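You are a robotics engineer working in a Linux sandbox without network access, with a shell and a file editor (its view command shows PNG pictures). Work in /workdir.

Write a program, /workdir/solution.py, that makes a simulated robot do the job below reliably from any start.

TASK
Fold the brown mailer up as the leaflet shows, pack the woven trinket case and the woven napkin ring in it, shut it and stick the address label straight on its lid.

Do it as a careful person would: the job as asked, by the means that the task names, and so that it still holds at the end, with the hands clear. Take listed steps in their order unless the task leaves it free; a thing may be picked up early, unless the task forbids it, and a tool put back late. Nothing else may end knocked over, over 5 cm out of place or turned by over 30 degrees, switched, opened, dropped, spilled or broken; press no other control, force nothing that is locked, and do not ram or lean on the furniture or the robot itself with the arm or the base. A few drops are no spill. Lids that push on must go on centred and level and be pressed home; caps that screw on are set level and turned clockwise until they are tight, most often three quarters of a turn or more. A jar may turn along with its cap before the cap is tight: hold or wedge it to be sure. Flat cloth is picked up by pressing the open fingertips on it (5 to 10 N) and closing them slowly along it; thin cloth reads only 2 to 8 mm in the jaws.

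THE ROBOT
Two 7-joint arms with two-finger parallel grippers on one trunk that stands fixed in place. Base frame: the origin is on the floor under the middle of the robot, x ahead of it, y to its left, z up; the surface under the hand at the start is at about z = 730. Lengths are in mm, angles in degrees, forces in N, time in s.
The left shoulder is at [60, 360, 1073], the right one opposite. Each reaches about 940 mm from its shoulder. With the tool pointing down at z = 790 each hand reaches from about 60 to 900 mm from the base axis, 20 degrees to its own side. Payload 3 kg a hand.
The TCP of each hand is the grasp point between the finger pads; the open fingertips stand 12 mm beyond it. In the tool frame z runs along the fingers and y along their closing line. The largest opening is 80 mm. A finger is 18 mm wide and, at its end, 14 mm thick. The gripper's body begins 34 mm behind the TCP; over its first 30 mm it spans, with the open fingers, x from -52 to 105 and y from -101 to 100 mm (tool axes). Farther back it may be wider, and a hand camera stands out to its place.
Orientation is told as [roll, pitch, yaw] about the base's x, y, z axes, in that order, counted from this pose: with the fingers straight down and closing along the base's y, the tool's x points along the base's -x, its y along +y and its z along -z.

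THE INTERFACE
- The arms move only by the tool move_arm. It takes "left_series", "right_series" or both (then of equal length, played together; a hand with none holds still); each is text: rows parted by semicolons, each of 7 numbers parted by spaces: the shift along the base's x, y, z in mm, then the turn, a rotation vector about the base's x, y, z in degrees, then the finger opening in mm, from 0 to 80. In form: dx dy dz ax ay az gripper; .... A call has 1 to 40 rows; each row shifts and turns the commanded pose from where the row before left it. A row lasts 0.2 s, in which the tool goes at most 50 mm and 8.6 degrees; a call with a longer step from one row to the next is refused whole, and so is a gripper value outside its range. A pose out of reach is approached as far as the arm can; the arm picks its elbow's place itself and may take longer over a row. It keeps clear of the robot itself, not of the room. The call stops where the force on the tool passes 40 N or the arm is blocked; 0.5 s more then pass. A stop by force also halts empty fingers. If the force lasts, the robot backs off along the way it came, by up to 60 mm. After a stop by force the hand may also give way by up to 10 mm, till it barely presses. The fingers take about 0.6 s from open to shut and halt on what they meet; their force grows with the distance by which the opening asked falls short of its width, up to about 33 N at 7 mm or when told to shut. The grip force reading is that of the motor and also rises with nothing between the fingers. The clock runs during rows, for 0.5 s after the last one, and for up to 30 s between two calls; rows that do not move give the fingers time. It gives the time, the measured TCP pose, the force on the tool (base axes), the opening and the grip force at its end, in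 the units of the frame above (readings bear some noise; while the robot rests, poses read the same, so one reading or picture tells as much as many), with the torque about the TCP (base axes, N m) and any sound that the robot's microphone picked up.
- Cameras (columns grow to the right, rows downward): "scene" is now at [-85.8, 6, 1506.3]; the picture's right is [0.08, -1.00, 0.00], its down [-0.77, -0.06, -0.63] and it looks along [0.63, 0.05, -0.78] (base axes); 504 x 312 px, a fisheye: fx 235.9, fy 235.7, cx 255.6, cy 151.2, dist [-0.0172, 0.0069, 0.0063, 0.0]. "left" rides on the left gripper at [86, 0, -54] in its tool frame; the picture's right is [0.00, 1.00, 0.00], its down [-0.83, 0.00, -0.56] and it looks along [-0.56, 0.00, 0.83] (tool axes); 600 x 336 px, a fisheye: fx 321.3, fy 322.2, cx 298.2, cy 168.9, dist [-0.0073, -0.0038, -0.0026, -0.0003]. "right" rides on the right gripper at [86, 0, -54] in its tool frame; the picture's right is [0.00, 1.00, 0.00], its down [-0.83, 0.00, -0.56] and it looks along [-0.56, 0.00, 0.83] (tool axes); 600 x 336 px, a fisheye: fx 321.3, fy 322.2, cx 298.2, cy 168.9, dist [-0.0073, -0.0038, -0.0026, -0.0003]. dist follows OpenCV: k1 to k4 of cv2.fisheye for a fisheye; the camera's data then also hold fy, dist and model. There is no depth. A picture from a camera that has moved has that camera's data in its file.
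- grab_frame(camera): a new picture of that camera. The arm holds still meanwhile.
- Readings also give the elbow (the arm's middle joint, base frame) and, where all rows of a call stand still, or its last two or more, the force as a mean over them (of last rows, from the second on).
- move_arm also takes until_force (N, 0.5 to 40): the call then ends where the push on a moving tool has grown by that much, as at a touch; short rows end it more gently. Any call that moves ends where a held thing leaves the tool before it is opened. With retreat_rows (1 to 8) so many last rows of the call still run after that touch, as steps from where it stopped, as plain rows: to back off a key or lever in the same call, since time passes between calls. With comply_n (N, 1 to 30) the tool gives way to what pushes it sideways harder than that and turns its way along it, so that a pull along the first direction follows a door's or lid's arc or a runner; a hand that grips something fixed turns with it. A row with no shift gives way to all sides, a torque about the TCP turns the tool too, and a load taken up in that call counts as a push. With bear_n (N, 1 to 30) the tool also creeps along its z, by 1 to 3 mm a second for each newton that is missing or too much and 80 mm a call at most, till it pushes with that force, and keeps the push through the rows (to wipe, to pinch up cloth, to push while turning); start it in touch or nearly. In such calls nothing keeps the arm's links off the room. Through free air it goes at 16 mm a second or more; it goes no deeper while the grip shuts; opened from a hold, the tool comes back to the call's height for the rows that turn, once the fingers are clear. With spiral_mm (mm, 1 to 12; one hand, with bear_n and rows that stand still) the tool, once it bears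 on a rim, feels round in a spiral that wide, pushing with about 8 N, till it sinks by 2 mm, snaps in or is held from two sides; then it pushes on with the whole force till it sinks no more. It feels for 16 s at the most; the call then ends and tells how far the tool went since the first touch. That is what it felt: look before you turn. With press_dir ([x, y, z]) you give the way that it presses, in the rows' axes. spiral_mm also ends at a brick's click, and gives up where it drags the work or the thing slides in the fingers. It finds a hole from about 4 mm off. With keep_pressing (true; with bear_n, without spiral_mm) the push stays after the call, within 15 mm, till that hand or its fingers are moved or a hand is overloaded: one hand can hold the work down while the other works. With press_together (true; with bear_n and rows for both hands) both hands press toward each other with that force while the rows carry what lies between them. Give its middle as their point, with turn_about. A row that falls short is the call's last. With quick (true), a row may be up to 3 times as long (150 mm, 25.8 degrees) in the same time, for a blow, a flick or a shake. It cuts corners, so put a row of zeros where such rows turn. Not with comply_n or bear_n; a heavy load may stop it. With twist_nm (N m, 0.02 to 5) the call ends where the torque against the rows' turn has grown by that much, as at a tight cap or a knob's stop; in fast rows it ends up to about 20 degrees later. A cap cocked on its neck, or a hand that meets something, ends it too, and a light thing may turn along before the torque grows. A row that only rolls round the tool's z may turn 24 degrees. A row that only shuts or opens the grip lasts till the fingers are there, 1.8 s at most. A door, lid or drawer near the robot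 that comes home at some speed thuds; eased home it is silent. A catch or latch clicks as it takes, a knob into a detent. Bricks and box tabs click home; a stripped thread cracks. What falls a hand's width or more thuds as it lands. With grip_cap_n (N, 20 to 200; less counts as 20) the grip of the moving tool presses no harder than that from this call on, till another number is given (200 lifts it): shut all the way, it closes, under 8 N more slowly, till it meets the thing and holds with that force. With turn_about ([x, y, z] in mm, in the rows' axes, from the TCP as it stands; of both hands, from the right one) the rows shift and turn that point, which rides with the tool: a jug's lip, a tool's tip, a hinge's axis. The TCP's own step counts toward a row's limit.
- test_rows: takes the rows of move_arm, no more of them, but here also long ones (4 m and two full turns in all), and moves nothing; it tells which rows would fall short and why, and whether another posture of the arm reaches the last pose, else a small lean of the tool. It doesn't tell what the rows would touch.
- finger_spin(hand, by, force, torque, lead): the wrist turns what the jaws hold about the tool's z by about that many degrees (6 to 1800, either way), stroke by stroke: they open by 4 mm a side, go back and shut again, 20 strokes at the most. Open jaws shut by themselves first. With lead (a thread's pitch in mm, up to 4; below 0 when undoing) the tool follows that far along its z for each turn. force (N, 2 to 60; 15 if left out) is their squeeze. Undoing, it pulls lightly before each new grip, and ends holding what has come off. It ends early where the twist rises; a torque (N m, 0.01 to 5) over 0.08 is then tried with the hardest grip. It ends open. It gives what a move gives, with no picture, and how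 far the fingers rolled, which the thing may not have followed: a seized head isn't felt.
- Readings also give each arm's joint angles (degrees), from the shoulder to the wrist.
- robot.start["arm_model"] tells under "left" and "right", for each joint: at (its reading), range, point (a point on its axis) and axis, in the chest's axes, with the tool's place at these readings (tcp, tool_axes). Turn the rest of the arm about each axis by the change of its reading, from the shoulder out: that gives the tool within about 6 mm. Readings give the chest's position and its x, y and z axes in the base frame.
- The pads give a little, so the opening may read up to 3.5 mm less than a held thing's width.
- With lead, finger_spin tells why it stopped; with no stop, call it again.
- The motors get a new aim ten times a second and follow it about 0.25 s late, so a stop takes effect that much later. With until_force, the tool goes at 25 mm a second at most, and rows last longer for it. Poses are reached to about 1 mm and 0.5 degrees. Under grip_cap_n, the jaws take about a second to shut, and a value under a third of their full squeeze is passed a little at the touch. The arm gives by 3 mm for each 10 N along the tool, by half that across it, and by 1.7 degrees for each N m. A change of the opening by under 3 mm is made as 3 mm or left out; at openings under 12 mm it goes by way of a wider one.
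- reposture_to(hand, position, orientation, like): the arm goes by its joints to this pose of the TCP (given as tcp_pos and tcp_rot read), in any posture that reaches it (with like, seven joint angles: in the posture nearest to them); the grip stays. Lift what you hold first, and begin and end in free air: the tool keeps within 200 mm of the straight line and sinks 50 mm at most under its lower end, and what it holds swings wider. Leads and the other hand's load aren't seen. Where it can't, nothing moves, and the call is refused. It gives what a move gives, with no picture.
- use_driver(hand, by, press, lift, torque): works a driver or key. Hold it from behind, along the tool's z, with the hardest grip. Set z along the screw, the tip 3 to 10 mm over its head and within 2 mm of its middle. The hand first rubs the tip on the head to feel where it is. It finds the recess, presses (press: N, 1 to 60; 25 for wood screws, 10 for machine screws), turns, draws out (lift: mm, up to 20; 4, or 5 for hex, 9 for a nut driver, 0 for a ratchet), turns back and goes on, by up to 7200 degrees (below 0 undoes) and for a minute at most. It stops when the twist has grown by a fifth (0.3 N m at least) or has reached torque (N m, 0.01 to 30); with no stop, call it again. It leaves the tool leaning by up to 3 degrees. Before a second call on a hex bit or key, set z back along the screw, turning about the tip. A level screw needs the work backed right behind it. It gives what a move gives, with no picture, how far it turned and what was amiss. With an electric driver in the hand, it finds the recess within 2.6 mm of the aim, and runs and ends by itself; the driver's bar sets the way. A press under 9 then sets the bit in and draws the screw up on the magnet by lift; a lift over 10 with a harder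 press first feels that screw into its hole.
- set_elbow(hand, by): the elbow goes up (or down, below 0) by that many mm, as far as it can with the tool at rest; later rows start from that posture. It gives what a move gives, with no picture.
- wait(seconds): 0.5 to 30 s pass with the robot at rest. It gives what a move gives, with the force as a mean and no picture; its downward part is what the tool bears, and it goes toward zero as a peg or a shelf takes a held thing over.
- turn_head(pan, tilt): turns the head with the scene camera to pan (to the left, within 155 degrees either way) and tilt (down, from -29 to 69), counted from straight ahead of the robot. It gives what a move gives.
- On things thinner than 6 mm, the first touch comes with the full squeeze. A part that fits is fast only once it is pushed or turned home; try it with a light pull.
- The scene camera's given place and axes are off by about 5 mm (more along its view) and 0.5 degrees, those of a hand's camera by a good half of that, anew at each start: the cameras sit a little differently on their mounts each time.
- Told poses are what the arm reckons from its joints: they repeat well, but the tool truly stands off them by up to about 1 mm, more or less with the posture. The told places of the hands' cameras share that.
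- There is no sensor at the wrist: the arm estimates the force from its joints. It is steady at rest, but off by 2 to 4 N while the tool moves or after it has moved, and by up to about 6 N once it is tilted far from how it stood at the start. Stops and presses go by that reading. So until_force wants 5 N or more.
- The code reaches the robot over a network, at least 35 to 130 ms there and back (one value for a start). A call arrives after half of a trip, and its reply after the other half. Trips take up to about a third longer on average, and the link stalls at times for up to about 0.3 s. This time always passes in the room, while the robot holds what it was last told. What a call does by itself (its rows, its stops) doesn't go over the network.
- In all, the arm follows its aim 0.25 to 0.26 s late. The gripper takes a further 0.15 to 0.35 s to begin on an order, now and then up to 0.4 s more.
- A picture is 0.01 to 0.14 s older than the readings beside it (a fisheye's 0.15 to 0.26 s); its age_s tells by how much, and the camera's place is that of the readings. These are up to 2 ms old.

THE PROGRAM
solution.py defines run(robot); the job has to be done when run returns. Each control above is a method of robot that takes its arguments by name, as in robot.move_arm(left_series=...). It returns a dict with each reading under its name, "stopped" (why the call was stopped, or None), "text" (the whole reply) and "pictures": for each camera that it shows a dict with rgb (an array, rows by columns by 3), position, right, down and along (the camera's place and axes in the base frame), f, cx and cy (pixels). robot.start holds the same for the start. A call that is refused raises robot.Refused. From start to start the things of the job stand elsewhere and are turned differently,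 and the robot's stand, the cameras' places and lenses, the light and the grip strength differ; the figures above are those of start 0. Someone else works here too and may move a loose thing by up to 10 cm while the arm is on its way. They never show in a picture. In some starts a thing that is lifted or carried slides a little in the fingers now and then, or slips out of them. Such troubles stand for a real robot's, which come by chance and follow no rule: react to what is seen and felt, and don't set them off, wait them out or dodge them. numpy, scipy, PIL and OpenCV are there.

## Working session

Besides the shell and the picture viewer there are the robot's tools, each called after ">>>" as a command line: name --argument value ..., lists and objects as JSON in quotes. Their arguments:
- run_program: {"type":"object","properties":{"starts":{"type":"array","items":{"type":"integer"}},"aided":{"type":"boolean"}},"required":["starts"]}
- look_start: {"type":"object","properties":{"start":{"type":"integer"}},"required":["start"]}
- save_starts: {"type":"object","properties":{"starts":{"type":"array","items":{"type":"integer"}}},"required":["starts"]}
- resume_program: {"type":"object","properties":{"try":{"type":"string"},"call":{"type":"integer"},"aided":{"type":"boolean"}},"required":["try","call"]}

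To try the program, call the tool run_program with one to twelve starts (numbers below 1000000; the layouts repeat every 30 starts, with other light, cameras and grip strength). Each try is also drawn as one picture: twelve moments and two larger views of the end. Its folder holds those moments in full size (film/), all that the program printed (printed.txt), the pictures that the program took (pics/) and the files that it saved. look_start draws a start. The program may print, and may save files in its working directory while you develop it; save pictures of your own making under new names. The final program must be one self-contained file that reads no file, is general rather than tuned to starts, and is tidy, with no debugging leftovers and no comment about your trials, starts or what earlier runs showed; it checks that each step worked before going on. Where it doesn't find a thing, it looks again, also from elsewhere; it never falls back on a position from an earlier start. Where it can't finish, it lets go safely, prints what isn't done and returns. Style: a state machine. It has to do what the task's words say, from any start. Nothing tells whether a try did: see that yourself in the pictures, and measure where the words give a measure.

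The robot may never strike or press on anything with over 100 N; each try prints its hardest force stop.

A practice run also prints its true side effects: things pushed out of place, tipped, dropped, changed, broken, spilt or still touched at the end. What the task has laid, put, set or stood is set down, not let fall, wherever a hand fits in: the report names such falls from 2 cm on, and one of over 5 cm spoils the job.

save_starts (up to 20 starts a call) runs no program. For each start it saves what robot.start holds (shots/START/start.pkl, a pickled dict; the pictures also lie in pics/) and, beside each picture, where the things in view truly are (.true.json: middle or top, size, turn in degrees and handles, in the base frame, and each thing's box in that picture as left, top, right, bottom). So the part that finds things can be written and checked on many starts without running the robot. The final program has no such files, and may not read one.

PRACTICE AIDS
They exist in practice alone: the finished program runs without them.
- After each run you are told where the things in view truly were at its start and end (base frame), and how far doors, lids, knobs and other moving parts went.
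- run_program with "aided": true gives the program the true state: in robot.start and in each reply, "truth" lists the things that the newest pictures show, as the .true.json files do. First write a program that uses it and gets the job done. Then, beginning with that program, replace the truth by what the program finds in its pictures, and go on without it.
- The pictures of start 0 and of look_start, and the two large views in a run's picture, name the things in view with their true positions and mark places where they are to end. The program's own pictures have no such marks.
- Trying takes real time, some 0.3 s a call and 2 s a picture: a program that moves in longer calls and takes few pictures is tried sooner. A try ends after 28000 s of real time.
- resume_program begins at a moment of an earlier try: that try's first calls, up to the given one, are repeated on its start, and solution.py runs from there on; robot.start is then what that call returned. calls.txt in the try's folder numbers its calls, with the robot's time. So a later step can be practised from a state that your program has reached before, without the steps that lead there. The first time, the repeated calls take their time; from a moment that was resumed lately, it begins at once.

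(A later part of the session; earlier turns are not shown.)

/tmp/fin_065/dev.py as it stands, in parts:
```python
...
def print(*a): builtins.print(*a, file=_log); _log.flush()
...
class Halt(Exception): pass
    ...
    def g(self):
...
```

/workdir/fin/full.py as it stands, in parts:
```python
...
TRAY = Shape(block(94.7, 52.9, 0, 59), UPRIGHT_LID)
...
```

```bash
cd /workdir; sed -n '/^== take_label/,$p' runs/085_start37/log.txt | cut -c1-200 | grep -v "^END"; echo; sed -n '/^== right_wall/,$p' runs/085_start52/log.txt | cut -c1-230 | grep -v "^END\|^TROUB"; echo;  sed -n '/^== fold_lid/,$p' runs/085_start62/log.txt | grep -v "^END\|^TROUB\|^   fit" | cut -c1-250 | tail -17; grep -h -A2 -E "take_la.* r\[[-0-9]+,-2[0-9],7[5-9]\] g(39|40)" runs/085*/log.txt | cut -c1-120
```

```text
== take_label call 326 t535 cpu8 [  0   0  33 142   0  38  30] [ 31   0 -12 142  26  35 -92]
327 t538 take_labe l[-260,21,190] g80.0 F[0,-1,-1] |   J[[-2,-1,-1,143,22,43,-113]]
328 t540 take_labe r[61,0,204] g39.7 F[0,-2,0] |   J[[18,33,-16,92,10,57,-128]]
329 t542 untwist r[60,0,203] g39.7 F[0,-2,0] |   J[[-4,32,10,92,-7,56,-118]]
   fit 331 LABEL ['right'] q1.00 [ 710.7 -252.6  -53.3] moved [ 0.  -1.1  0.7] err [-0.5 -0.  -0.3]
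   way 58.333333333333336 0 [ -54.5   59.8   51.5  109.6 -135.7   -1.4  -22. ]
332 t547 pose_for_ r[0,20,191] g39.7 F[1,1,1] |   J[[-49,49,52,114,-82,-2,-64]]
333 test every row is in reach
334 t549 take_labe r[0,-40,100] g39.7 F[1,0,2] |   J[[-59,64,55,113,-125,3,-38]]
335 t550 take_labe r[0,-22,77] g39.7 F[1,-2,1] |   J[[-56,69,54,109,-126,4,-39]]
336 t553 take_labe r[0,-24,86] g0.2 F[0,1,3] | label[715,-250,814,-53,0]  J[[-57,67,54,110,-125,4,-39]]
337 t556 take_labe r[0,-14,108] g0.2 F[0,-1,1] | label[721,-245,825,-53,29]  J[[-54,63,53,110,-120,2,-40]]
338 t558 take_labe r[0,0,160] g0.2 F[0,-3,1] | label[727,-241,868,-53,46]  J[[-48,51,48,111,-103,-5,-46]]
== stick_label call 338 t558 cpu10 [  -2   -1   -1  143   22   43 -113] [ -48   51   48  111 -103   -5  -46]
339 t561 locate l[0,-29,188] g80.0 F[1,1,-1] |   J[[2,0,31,142,0,38,31]]
340 t563 untwist l[0,-30,188] g80.0 F[1,1,-1] |   J[[2,0,31,142,0,38,31]]
   fit 342 PARCEL ['left'] q0.73 [486.1 100.4 -92.6] moved [-0.1  0.5  0. ] err [ 0.5  2.2 -0.6]
343 t570 stick_lab l[-119,101,173] g15.8 F[0,-1,1] |   J[[-14,28,31,106,-9,72,-162]]
344 t571 untwist l[-120,102,173] g15.8 F[0,0,-2] |   J[[4,25,11,106,0,71,-168]]
345 t572 stick_lab r[342,240,190] g0.2 F[2,0,1] | label[726,-241,898,-53,49]  J[[-50,46,49,117,-82,-6,-64]]
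TROUBLE stick_label reposture_to was refused: it found no way there; nothing moved
346 pic scene label[727,-241,899,-53,46]

== right_wall call 167 t300 cpu5 [ 18   3 -10 162   2  15   6] [ 45  38  11 119 -16  14 -22]
168 t303 hold_fron l[-148,-61,149] g40.5 F[1,1,-2] | back=88  J[[19,-22,-30,173,-1,24,-98]]
169 t305 untwist l[-148,-61,148] g40.5 F[0,0,1] |   J[[-5,-19,2,172,25,26,-116]]
170 t306 untwist l[-148,-62,148] g40.5 F[0,2,1] |   J[[-37,-23,40,170,48,34,-132]]
171 test every row is in reach
172 t308 hold_fron l[-77,-58,83] g40.5 F[0,1,1] |   J[[-31,0,48,168,56,10,-128]]
173 t311 hold_fron l[-69,-53,27] g40.5 F[1,0,1] |   J[[24,16,-2,157,90,8,-158]]
174 t312 hold_fron l[-69,-54,27] g2.6 F[1,-1,1] |   J[[24,16,-2,157,90,8,-159]]
175 t313 hold_fron l[-69,-54,27] g2.6 F[1,-1,8] |   J[[24,16,-2,157,91,8,-159]]
176 t315 let_go r[66,-56,26] g39.6 F[-1,0,0] |   J[[45,38,11,119,-16,14,-22]]
177 t316 let_go r[79,-57,94] g39.6 F[0,-1,1] |   J[[40,28,16,124,-13,19,-25]]
178 t317 untwist l[-69,-53,27] g2.6 F[1,0,9] |   J[[24,16,-2,157,91,8,-159]]
179 t317 untwist l[-69,-53,27] g2.6 F[3,0,8] |   J[[24,16,-2,157,91,8,-159]]
180 t318 untwist l[-69,-53,27] g2.6 F[2,1,8] |   J[[24,16,-2,157,91,8,-159]]
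181 t320 untwist l[-71,-55,27] g2.6 F[0,-3,15] | mailer[437,229,732,-90,0]  J[[-17,20,36,158,82,-4,-155]]
182 t322 untwist l[-70,-52,27] g2.6 F[0,2,9] | mailer[440,227,735,-90,2] front=87  J[[-29,20,39,167,24,-9,-106]]
183 t323 untwist l[-70,-52,27] g2.6 F[0,2,9] |   J[[-29,20,39,167,24,-9,-106]]
184 t324 untwist l[-70,-52,27] g2.6 F[0,2,9] |   J[[-29,20,39,167,24,-9,-106]]
185 t326 untwist l[-70,-52,27] g2.6 F[1,3,8] |   J[[-30,20,39,167,24,-9,-106]]
186 t327 untwist l[-69,-52,27] g2.6 F[1,4,9] |   J[[-30,20,39,167,24,-9,-106]]
187 t329 untwist l[-69,-52,27] g2.6 F[2,4,8] |   J[[-30,20,40,167,23,-9,-106]]
188 t331 untwist l[-69,-52,27] g2.6 F[1,2,8] |   J[[-30,20,40,167,23,-9,-106]]
189 t332 locate_he r[201,-10,180] g79.6 F[0,-1,0] |   J[[32,13,15,125,-11,49,-35]]
   fit 191 R1 ['right'] q0.95 [438.4 227.6 -89.8] moved [-2.1  0.1 -0.1] err [-1.6 -0.6  0.2]
192 t335 untwist r[202,-10,180] g79.6 F[-1,-1,0] |   J[[44,12,4,125,-8,49,-37]]
193 test every row is in reach
194 t337 wedge_und r[258,-16,87] g0.0 F[0,2,3] | mailer[438,226,732,-90,1]  J[[12,19,31,142,61,10,-109]]
195 t340 wedge_und l[-71,-53,30] g2.6 F[3,0,4] r[238,-16,9] g0.0 F[-1,1,2] | mailer[439,228,746,-90,9]  J[[-55,26,53,168,14,-6,-109],[8,38,38,134,68,-2,-121]]
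196 t341 wedge_und r[211,-15,9] g0.0 F[1,1,2] |   J[[14,38,34,131,65,-1,-116]]
197 t343 wedge_und l[-67,-53,27] g2.6 F[-2,-1,11] | mailer[439,227,732,-89,1] Rinner=5 Router=9 Rtop=6  J[[-31,20,40,167,22,-8,-105]]
198 t347 fold_side r[109,-15,93] g0.0 F[2,1,1] | Router=82  J[[39,28,16,126,46,11,-82]]
199 t348 fold_side r[228,-15,116] g0.0 F[-1,1,1] | Rinner=1 Rtop=1  J[[26,14,20,141,58,15,-101]]
200 t352 fold_side r[232,-9,52] g49.0 F[6,1,5] | Router=39  J[[64,26,-18,133,20,23,29]]
201 t355 fold_side r[140,-10,95] g49.8 F[3,1,0] | Rinner=22 Router=74 Rtop=14  J[[70,28,-19,120,15,34,40]]
202 t357 fold_side r[99,-10,93] g49.8 F[0,0,1] | RbackEar=90 Rinner=30 Router=90 Rtop=20 !! stopped in row 6 (left hand): the force on the tool passed its limit at 40 N (the readings are from after the stop); the commanded pose is

314 t568 fold_lid r[177,-7,150] g49.8 F[2,-3,-1] |   J[[73,23,-28,123,145,11,-137]]
315 t570 fold_lid r[260,20,190] g49.8 F[-2,-1,-3] |   J[[58,13,-28,128,32,37,-84]]
318 t574 fold_lid l[-10,37,138] g31.5 F[-1,0,6] | mailer[519,219,731,-88,0] tuck=117 ring[514,170,743,45,0] case[509,243,744,92,0] !! stopped in row 3 (left hand): the held thing left the tool; the commanded pose is now the measured one  J[[-6,31,20,
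319 t575 fold_lid l[-10,38,135] g31.5 F[-1,-1,7] | lid=5 tuck=125  J[[-6,31,20,106,-2,77,-73]]
322 t578 fold_lid l[-10,26,131] g31.5 F[-1,2,3] | mailer[523,223,731,-89,0] back=91 lid=11 ring[517,173,743,45,0] case[513,248,744,92,0]  J[[-7,24,21,118,-2,64,-73]]
325 t582 fold_lid l[-10,16,126] g31.5 F[-1,3,6] | lid=16  J[[-7,18,21,127,-3,51,-73]]
328 t585 fold_lid l[-10,4,119] g31.5 F[-2,0,5] | mailer[521,228,731,-89,0] lid=26 ring[515,177,743,44,0] case[512,253,744,91,0]  J[[-6,13,20,137,-6,35,-70]]
331 t589 fold_lid l[-10,-7,108] g31.5 F[-1,0,8] | lid=38  J[[-4,11,17,147,-15,18,-62]]
334 t593 fold_lid l[-10,-16,95] g31.9 F[-2,-2,6] | mailer[521,232,731,-89,0] lid=51 ring[515,181,743,44,0] case[512,258,744,91,0]  J[[21,13,-14,150,-56,-1,-25]]
== shut_lid call 334 t593 cpu9 [ 21  13 -14 150 -56  -1 -25] [ 58  13 -28 128  32  37 -84]
337 t598 shut_lid l[-10,-21,77] g31.9 F[-1,1,3] | mailer[527,235,731,-89,0] lid=67 tuck=119 ring[519,181,743,43,0] case[517,262,744,91,0]  J[[11,16,-1,140,-140,9,60]]
338 t601 shut_lid l[-10,-41,76] g61.9 F[0,-2,4] | mailer[520,235,731,-89,0] lid=73 tuck=102 ring[512,180,743,43,0] case[510,264,744,92,0]  J[[29,32,-18,116,-163,-33,90]]
339 t603 shut_lid l[-11,-44,57] g61.9 F[-1,0,4] | lid=91 tuck=89  J[[35,35,-26,117,-152,-32,80]]
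340 t604 shut_lid l[-10,-44,56] g61.6 F[-3,-2,14] |   J[[35,35,-26,117,-152,-31,80]]
341 t611 shut_lid l[-10,-44,56] g61.9 F[-2,-2,14] |   J[[35,35,-26,117,-152,-31,80]]
342 t614 shut_lid l[-11,-65,71] g80.2 F[-1,1,-1] |   J[[40,32,-31,122,-150,-32,78]]
343 t616 shut_lid l[-11,-69,106] g80.2 F[-1,-1,-1] |  !! left hand out of reach, approached as far as the arm can: row 5 (row 5: joint 5, 6 at its end (1 is at the shoulder); short by 11.0 mm and 1.0 degrees)  J[[34,25,-22,122,-164,-33,92]]
323 t563 take_labe r[0,-22,77] g39.7 F[1,0,1] |   J[[-63,56,61,133,-154,32,15]]
324 t566 take_labe r[0,-24,85] g0.3 F[1,0,1] | label[630,-257,815,-76,3]  J[[-64,55,62,133,-153,31,15]]
325 t568 take_labe r[0,-14,108] g0.3 F[0,-1,1] | label[637,-255,827,-76,32]  J[[-64,52,64,133,-149,29,14]]
--
322 t576 take_labe r[0,-22,77] g40.2 F[1,0,-1] |   J[[-28,23,32,140,-151,33,62]]
323 t579 take_labe r[0,-24,85] g0.3 F[1,-1,-1] | label[589,-305,815,-97,5]  J[[-28,21,33,141,-150,32,63]]
324 t581 take_labe r[-1,-14,108] g0.3 F[2,-1,-2] | label[596,-306,827,-97,32]  J[[-28,18,33,140,-148,28,61]]
--
335 t550 take_labe r[0,-22,77] g39.7 F[1,-2,1] |   J[[-56,69,54,109,-126,4,-39]]
336 t553 take_labe r[0,-24,86] g0.2 F[0,1,3] | label[715,-250,814,-53,0]  J[[-57,67,54,110,-125,4,-39]]
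337 t556 take_labe r[0,-14,108] g0.2 F[0,-1,1] | label[721,-245,825,-53,29]  J[[-54,63,53,110,-120,2,-40]]
--
334 t573 take_labe r[0,-22,77] g40.3 F[1,-1,-2] |   J[[-15,9,24,159,-144,39,76]]
335 t576 take_labe r[0,-24,84] g0.3 F[0,-1,-2] | label[480,-338,815,-108,1]  J[[-15,7,24,160,-143,38,75]]
336 t578 take_labe r[0,-14,108] g0.3 F[1,0,-2] | label[487,-340,827,-108,31]  J[[-16,3,23,159,-141,33,73]]
```

```bash
cd /workdir; for f in runs/075*/log.txt runs/084*/log.txt runs/085*/log.txt; do python3 - "$f" <<'EOF'
import sys,re
L=open(sys.argv[1]).read().split('\n'); out=[]; w=''
for l in L:
    m=re.match(r'\s+fit \d+ TRAY .*?q\S+ (\[.*?\])',l)
    if m: w=m.group(1)
    m=re.match(r'\d+ t\d+ (?:shut|fold)_lid l\[-?\d+,(-?\d+),(\d+)\] g(3\d|6\d)\S+ .*J\[(\[.*?\])',l)
    if m and int(m.group(2))<112 and int(m.group(1))<0 and int(m.group(2))>70: out.append(m.group(4))
if out: print(sys.argv[1].split('/')[1],w,*out)
EOF
done; echo; sed -n '/^== fold_lid/,/^== shut/p' runs/085_start62/log.txt | grep "^[0-9]" | head -32 | sed -E 's/\|.*J\[/ J[/' | cut -c1-120
```

```text
075_start0 [458.2   1.1 -89.9] [56,20,-14,136,-89,16,39] [22,20,21,137,-18,24,-33]
075_start10 [496.6 153.7 -88.8] [31,16,-10,142,-123,11,55] [2,14,22,148,-15,20,-52]
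075_start17 [471.2 152.2 -88.9] [16,13,8,146,-121,16,52] [-6,12,31,152,-21,19,-45]
075_start23 [504.6 213.4 -90.4] [17,15,-3,142,-139,10,62] [-7,12,22,151,-15,18,-61]
075_start29 [500.6 217.8 -89.5] [14,14,0,143,-138,11,60] [-19,13,33,152,-22,19,-55]
084_start31 [508.2 132.4 -91.8] [11,14,14,142,-17,20,-51] [31,15,-10,146,-53,4,-17] [44,20,-20,137,-123,7,57] [6,16,20,144,-15,21,-53]
084_start41 [492.5 121.  -95.9] [6,11,21,146,-21,19,-44] [24,14,-3,146,-62,4,-14] [29,18,-4,139,-127,10,53] [2,16,25,146,-18,21,-54]
084_start48 [495.7 190.3 -94.9] [0,9,19,149,-16,17,-58] [-2,10,20,149,-15,17,-63] [25,12,-14,150,-66,-1,-16] [16,15,1,142,-141,10,62] [-6,12,24,151,-16,18,-62]
084_start49 [510.9  99.2 -91.2] [15,16,14,138,-18,21,-47] [34,17,-8,142,-49,7,-16] [52,22,-26,134,-114,6,52] [11,18,18,140,-15,23,-48]
085_start35 [507.4 165.7 -90.5] [4,11,17,145,-17,19,-54] [25,13,-9,148,-59,4,-15] [30,17,-10,140,-127,9,57] [1,14,21,147,-15,20,-55]
085_start36 [494.9 115.9 -90.2] [10,13,17,143,-18,21,-46] [29,14,-5,146,-58,7,-9] [38,17,-12,140,-114,11,50] [7,16,22,145,-16,21,-47]
085_start37 [489.  101.  -93.1] [15,13,14,142,-18,20,-47] [34,15,-8,145,-56,6,-12] [45,19,-17,138,-118,9,53] [10,16,20,145,-15,21,-50]
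085_start62 [521.6 233.7 -89.4] [-4,11,17,147,-15,18,-62] [21,13,-14,150,-56,-1,-25] [11,16,-1,140,-140,9,60] [29,32,-18,116,-163,-33,90]
085_start63 [529.1 144.8 -91.6] [8,15,14,140,-18,21,-52] [27,16,-8,144,-49,5,-22] [43,21,-22,134,-124,5,57] [5,17,19,142,-15,23,-54]

287 t511 fold_lid r[261,19,190] g80.2 F[1,-1,0]  J[[5,12,26,129,14,33,-72]]
288 t513 untwist r[261,20,189] g80.2 F[1,0,-1]  J[[34,11,-3,129,24,34,-78]]
289 t516 hold_fron l[-148,-62,148] g20.1 F[-1,-1,1]  J[[8,-7,-8,160,22,25,-111]]
290 t518 untwist l[-148,-62,148] g20.1 F[-2,-2,0]  J[[-16,-7,16,160,28,26,-115]]
291 test every row is in reach
292 t519 hold_fron l[-78,-52,83] g20.1 F[-3,-1,1]  J[[-10,8,20,155,24,17,-103]]
293 t521 hold_fron l[-67,-51,34] g20.1 F[-2,-1,0]  J[[-12,19,22,153,20,8,-101]]
294 t522 hold_fron l[-68,-51,34] g2.7 F[-1,-1,0]  J[[-12,19,22,153,20,8,-101]]
295 t523 hold_fron l[-68,-51,34] g2.7 F[-1,-1,4]  J[[-12,19,22,153,20,8,-101]]
296 t525 fold_lid r[115,102,106] g39.9 F[2,-2,0]  J[[14,45,21,99,76,38,-131]]
297 t528 fold_lid r[66,50,100] g40.3 F[3,-4,0]  J[[17,45,25,102,83,32,-135]]
298 t530 fold_lid r[59,53,96] g4.6 F[1,-5,3]  J[[17,46,25,100,82,32,-134]]
299 t531 fold_lid r[59,53,96] g4.6 F[2,-5,7]  J[[17,46,25,100,82,32,-135]]
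300 t532 let_go l[-68,-51,34] g39.9 F[-2,0,1]  J[[-12,19,22,153,20,8,-101]]
301 t533 let_go l[-80,-52,102] g39.9 F[-1,0,0]  J[[-16,5,25,156,24,20,-103]]
302 t535 fold_lid l[-190,-51,171] g39.9 F[-1,-1,1]  J[[-24,-8,16,154,20,37,-114]]
303 t539 fold_lid l[-115,101,106] g39.9 F[-4,-1,2]  J[[-32,35,21,114,50,63,-141]]
304 t542 fold_lid l[-66,50,100] g39.9 F[-6,-3,2]  J[[-32,30,25,126,56,57,-146]]
305 t543 fold_lid l[-60,52,95] g5.7 F[-6,-2,3]  J[[-31,31,25,126,57,57,-146]]
306 t547 fold_lid l[-150,43,135] g31.9 F[-2,-1,0]  J[[-38,26,20,125,50,67,-145]]
307 t550 fold_lid l[-10,108,198] g43.7 F[-1,-1,1]  J[[-6,15,21,120,-8,46,-70]]
308 t554 fold_lid l[-10,46,161] g43.7 F[0,-1,6]  J[[-6,10,21,134,-6,37,-69]]
309 t557 fold_lid l[-10,41,140] g35.7 F[-3,2,6]  J[[-5,35,20,99,-1,87,-73]]
310 t560 fold_lid r[150,45,135] g31.5 F[1,-4,-2]  J[[8,33,25,115,82,39,-137]]
311 t562 fold_lid r[103,0,108] g49.8 F[1,-4,-2]  J[[60,34,-12,107,163,5,-156]]
312 t564 fold_lid r[77,32,108] g49.8 F[1,-2,-2]  J[[59,40,-10,97,151,2,-143]]
313 t565 fold_lid r[88,32,108] g49.8 F[0,-3,-1]  J[[62,39,-14,101,147,4,-136]]
314 t568 fold_lid r[177,-7,150] g49.8 F[2,-3,-1]  J[[73,23,-28,123,145,11,-137]]
315 t570 fold_lid r[260,20,190] g49.8 F[-2,-1,-3]  J[[58,13,-28,128,32,37,-84]]
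318 t574 fold_lid l[-10,37,138] g31.5 F[-1,0,6]  J[[-6,31,20,106,-1,78,-73]]
319 t575 fold_lid l[-10,38,135] g31.5 F[-1,-1,7]  J[[-6,31,20,106,-2,77,-73]]
322 t578 fold_lid l[-10,26,131] g31.5 F[-1,2,3]  J[[-7,24,21,118,-2,64,-73]]
```

```bash
cd /workdir/fin; wc -l p*.py; cat p3.py
```

```text
  177 p1.py
  269 p2.py
  304 p3.py
  324 p4.py
  215 p5.py
  622 p6.py
   31 probe1.py
   30 probe2.py
 1972 total

# ---------------------------------------------------------------- moving

TIP = 12.3                  # the fingertips lie this far beyond the TCP
LOW_EDGE = vec(-9, 0, TIP)  # the fingertips' edge on the side away from the camera
TOOL_DOWN = np.diag([-1.0, 1.0, -1.0])
GIVE = 0.3                  # the arm gives by so many mm for each N along the tool
HIGH = 240.0                # the TCP passes over everything at this height
UPPER_ARM, FOREARM = 2, 4   # the joints that roll them

Pose = namedtuple("Pose", "at axes gap", defaults=(None, None, None))   # None keeps what was
Leg = namedtuple("Leg", "poses step turn", defaults=(45, 8))            # mm and degrees a row


def upright(camera=0, lean=0, toward=0):
    """Tool axes with the fingers down; camera and toward (of the lean) are angles from u."""
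    x = vec(cos(camera), sin(camera), 0)
    return rot((-sin(toward), cos(toward), 0), lean) @ np.column_stack([x, np.cross(x, W), -W])


def pose(point, axes, gap=None, part=(0, 0, TIP)):
    """The pose that brings a part of the hand (in tool axes) to a point."""
    return Pose(vec(*point) - axes @ vec(*part), axes, gap)


def shifted(start, *shift):
    return start._replace(at=start.at + shift)


def sided(side, right):
    """A pose of the right hand as it is, or its mirror image for the left hand."""
    flip = vec(side, 1, 1)
    return Pose(None if right.at is None else right.at * flip,
                None if right.axes is None else right.axes * flip[:, None] * (1, side, 1),
                right.gap)


def placed(frame, local):
    """A pose within a frame, told in the base frame."""
    return Pose(None if local.at is None else frame.to_base(local.at),
                None if local.axes is None else frame.axes @ local.axes, local.gap)


def gaps_early(poses):
    """The fingers follow late, so each pose asks for the next one's opening."""
    return [this._replace(gap=after.gap) for this, after in zip(poses, poses[1:] + poses[-1:])]


def dwell(seconds, gap=None):
    return Leg([Pose(gap=gap)] * round(seconds / 0.2))


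def turn_between(axes, other):
    return Rotation.from_matrix(other @ axes.T).as_rotvec(degrees=True)


def in_rows(start, leg):
    """The poses of a leg, filled in so that no step from one to the next is too long."""
    rows = []
    for goal in leg.poses:
        goal = Pose(*(old if new is None else new for old, new in zip(start, goal)))
        shift, turn = goal.at - start.at, turn_between(start.axes, goal.axes)
        steps = max(np.linalg.norm(shift) / leg.step, np.linalg.norm(turn) / leg.turn)
        count = max(1, math.ceil(steps - 1e-6))
        for share in np.arange(1, count + 1) / count:
            turned = Rotation.from_rotvec(turn * share, degrees=True).as_matrix()
            rows.append(Pose(start.at + shift * share, turned @ start.axes, goal.gap))
        start = goal
    return rows


def as_text(start, rows):
    steps = [(*(row.at - before.at), *turn_between(before.axes, row.axes), row.gap)
             for before, row in zip([start] + rows, rows)]
    return "; ".join(" ".join(f"{value:.3f}" for value in step) for step in steps)


def solve_joints(model, goal, seed, kept):
    """Joint angles for a pose in the chest's frame, and their room to the joints' ends.

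    They are sought from seed on; the joint with the index kept stays near its angle there.
    """
    low, high = np.transpose(model["range"])

    def miss(angles):
        at, axes = vec(*model["tcp"]), np.transpose(model["tool_axes"])
        for i in reversed(range(7)):
            turn = rot(model["axis"][i], angles[i] - model["at"][i])
            at, axes = turn @ (at - model["point"][i]) + model["point"][i], turn @ axes
        cramp = 4 * np.exp(-np.minimum(angles - low, high - angles) / 12)
        return [*(at - goal.at), *5 * turn_between(axes, goal.axes),
                (angles[kept] - seed[kept]) / 20, *cramp]

    found = optimize.least_squares(miss, np.clip(seed, low + 1, high - 1), bounds=(low, high),
                                   ftol=1e-3, max_nfev=80)
    room = np.minimum(found.x - low, high - found.x).min()
    return found.x, room - np.linalg.norm(found.fun[:6])


class Arms:
    """Moves the hands through poses that are told in self.frame."""

    def __init__(self, robot):
        self.robot = robot
        self.readings = dict(robot.start)
        self.frame = ROOM
        self.clicks = 0
        self.aim = {side: Pose(gap=80) for side in HAND}
        self.resync(*HAND)

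    def call(self, control, **arguments):
        try:
            reply = getattr(self.robot, control)(**arguments)
        except self.robot.Refused as refusal:
            raise Trouble(f"{control} was refused: {refusal}") from refusal
        self.readings.update(reply)
        self.clicks += len(re.findall("heard:.*click", reply["text"]))
        return reply

    def reading(self, side, name):
        return np.array(self.readings[f"{HAND[side]}_{name}"], float)

    def gap(self, side):
        return float(self.reading(side, "finger_gap"))

    def measured(self, side):
        turn = Rotation.from_euler("xyz", self.reading(side, "tcp_rot"), degrees=True)
        return Pose(self.reading(side, "tcp_pos"), turn.as_matrix() @ TOOL_DOWN, self.gap(side))

    def resync(self, *sides):
        """Take the measured poses for the commanded ones."""
        for side in sides:
            self.aim[side] = self.measured(side)._replace(gap=self.aim[side].gap)

    def aimed(self, side):
        at, axes, gap = self.aim[side]
        return Pose(self.frame.to_local(at), self.frame.axes.T @ axes, gap)

    def point(self, side, part=(0, 0, TIP)):
        """Where a part of the hand is measured to be."""
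        at, axes, _ = self.measured(side)
        return self.frame.to_local(at + axes @ part)

    def _rows(self, side, leg):
        poses = [placed(self.frame, local) for local in leg.poses]
        return in_rows(self.aim[side], leg._replace(poses=poses))

    def move(self, legs, **options):
        """Play a leg for each side given, together. Tells whether a touch ended it."""
        paths = {side: self._rows(side, leg) for side, leg in legs.items()}
        while any(paths.values()):
            count = min(40, max(map(len, paths.values())))
            series = {}
            for side, path in paths.items():
                path += [(path or [self.aim[side]])[-1]] * (count - len(path))
                series[f"{HAND[side]}_series"] = as_text(self.aim[side], path[:count])
                self.aim[side] = path[count - 1]
            reply = self.call("move_arm", **series, **options)
            stopped = reply["stopped"] or ""
            missed = re.search(r"out of reach.*short by ([\d.]+) mm and ([\d.]+)", reply["text"])
            if stopped or missed:
                self.resync(*paths)
            if "as was asked" in stopped or ("until_force" in options and "force" in stopped):
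                return True
            if "left the tool" in stopped:
                count = int(re.search(r"stopped in row (\d+)", reply["text"]).group(1)) - 1
            elif stopped or (missed and max(map(float, missed.groups())) > 4):
                raise Trouble(stopped or missed.group(0))
            paths = {side: in_rows(self.aim[side], Leg(path[count:], 49, 8.5))
                     for side, path in paths.items()}
        return False

    def go(self, side, *poses, step=45, **options):
        return self.move({side: Leg(poses, step)}, **options)

    def shift(self, side, *shift, step=45):
        self.go(side, shifted(self.aimed(side), *shift), step=step)

    def play(self, side, legs, **options):
        """Play the legs of a motion that is written for the right hand."""
        for leg in legs:
            poses = [sided(side, right) for right in leg.poses]
            self.move({side: leg._replace(poses=poses)}, **options)

    def feel_down(self, side, height, step=4):
        """Lower the fingertips toward a height. Gives theirs if they touch on the way."""
        goal = shifted(self.aimed(side), 0, 0, height - self.point(side)[2])
        return self.point(side)[2] if self.go(side, goal, step=step, until_force=7) else None

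    def skim(self, legs):
        """Play legs just over the table, minding the fingertips' height as they go.

        Ends early where a finger rides up on something. Gives the index of the last poses.
        """
        lifts, count = dict.fromkeys(legs, 0.0), len(legs[1].poses)
        for first in range(0, count, 2):
            parts = {side: leg.poses[first:first + 2] for side, leg in legs.items()}
            touched = self.move({side: Leg([shifted(each, 0, 0, lifts[side]) for each in part], 12)
                                 for side, part in parts.items()}, until_force=15)
            heights = {side: self.point(side, LOW_EDGE)[2] for side in legs}
            print("   skim", vec(*heights.values()), vec(*lifts.values()), touched)  # DEV
            if touched and min(heights.values()) > 0.9:
                raise Trouble("a hand met something")
            if first > 2 and max(heights.values()) > CARD - 0.2:
                break
            for side, part in parts.items():
                lifts[side] += 0.6 * ((part[-1].at + part[-1].axes @ LOW_EDGE)[2] - heights[side])
        return min(first + 1, count - 1)

    def bear(self, side, force, seconds, gap=None, **options):
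        """Press along the fingers. Leave the press by let_up."""
        self.move({side: dwell(seconds, gap)}, bear_n=force, **options)
        self.resync(side)

    def let_up(self, side, *shift):
        self.shift(side, *shift, step=8)
        self.resync(side)

    def reaches(self, side, legs):
        """Whether the arm could play a motion from where it stands."""
        rows = self._rows(side, Leg([sided(side, right) for leg in legs for right in leg.poses]))
        rows = rows[::-math.ceil(len(rows) / 40)][::-1]
        reply = self.call("test_rows", **{f"{HAND[side]}_series": as_text(self.aim[side], rows)})
        return "fall short" not in reply["text"]

    def route(self, side, goal, height=HIGH):
        """Poses up to a height, across and down. The wrist turns by way of its middle."""
        start = self.aimed(side)
        height = max(height, goal.at[2])
        first = vec(*start.at[:2], max(height, start.at[2]))
        last = vec(*goal.at[:2], height)
        middle = self.frame.axes.T @ ROOM.axes @ sided(side, Pose(axes=upright())).axes
        turns = [turn_between(middle, axes) for axes in (start.axes, goal.axes)]
        across = [Pose(first + (last - first) * share,
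                       Rotation.from_rotvec(turns[0] + (turns[1] - turns[0]) * share,
                                            degrees=True).as_matrix() @ middle, goal.gap)
                  for share in (0.5, 1)]
        return [Pose(first), *across, goal]

    def travel(self, goals, height=HIGH, twist=10):
        """Take hands to their goals; two that move together swing apart on the way."""
        routes = {side: self.route(side, goal, height) for side, goal in goals.items()}
        bow = 0 if len(routes) < 2 else (420 - routes[1][1].at[0] + routes[-1][1].at[0]) / 2
        if bow > 60:
            self.move({side: Leg([route.pop(0), shifted(route.pop(0), side * bow, 0, 0)])
                       for side, route in routes.items()})
        self.move({side: Leg(route) for side, route in routes.items()})
        for side in goals:
            self.untwist(side, twist)

    def joints_for(self, side, local, seed, kept=UPPER_ARM):
        at, axes, _ = placed(self.frame, local)
        chest = np.array(self.readings["chest axes"])
        goal = Pose(chest @ (at - self.readings["chest position"]), chest @ axes)
        return solve_joints(self.robot.start["arm_model"][HAND[side]], goal, seed, kept)

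    def reposture(self, side, local, angles):
        at, axes, _ = placed(self.frame, local)
        turn = Rotation.from_matrix(axes @ TOOL_DOWN).as_euler("xyz", degrees=True)
        reply = self.call("reposture_to", hand=HAND[side], position=at.tolist(),
                          orientation=turn.tolist(), like=angles.tolist())
        self.aim[side] = Pose(at, axes, self.aim[side].gap)
        if reply["stopped"]:
            self.resync(side)

    def untwist(self, side, twist, stride=50, joint=UPPER_ARM):
        """Undo what the joints have drifted, and roll one of them to the angle twist.

        The hand strays on the way, the less the shorter the joints' strides are.
        """
        now, here = self.reading(side, "joint angles"), self.aimed(side)
        seed = vec(now[0] + now[2], 15, 0, 135, 0, 40, now[4] + now[6])
        seed[[joint, 0 if joint == UPPER_ARM else 6]] += twist, -twist
        goal, room = self.joints_for(side, here, seed, joint)
        steps = math.ceil((abs(goal - now).max() - 12) / stride) if room > 0 else 0
        with contextlib.suppress(Trouble):
            for angles in np.linspace(now, goal, steps + 1)[1:]:
                self.reposture(side, here, angles)

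    def limber(self, side, legs):
        """In free air, swing the elbow to where the arm can play a motion."""
        for twist in (0, -20, 20, -35, 0):
            self.untwist(side, twist)
            if self.reaches(side, legs):
                return
        self.make_way(side, legs, strides=3)

    def make_way(self, side, legs, strides=8):
        """Roll the wrist that bulges more toward the other outward, till a motion fits in."""
        for _ in range(strides):
            if self.reaches(side, legs):
                break
            arm = max(HAND, key=lambda each: self.reading(each, "joint angles")[FOREARM])
            seed, here = self.reading(arm, "joint angles") + (0, 0, 0, 0, -10, 0, 10), self.aimed(arm)
            self.reposture(arm, here, self.joints_for(arm, here, seed, FOREARM)[0])

    def rest(self, *sides):
        """Take hands out of the way."""
        frame, self.frame = self.frame, ROOM
        try:
            self.travel({side: sided(side, Pose(vec(440, 520, 290), upright(), 80))
                         for side in sides})
        finally:
            self.frame = frame
```

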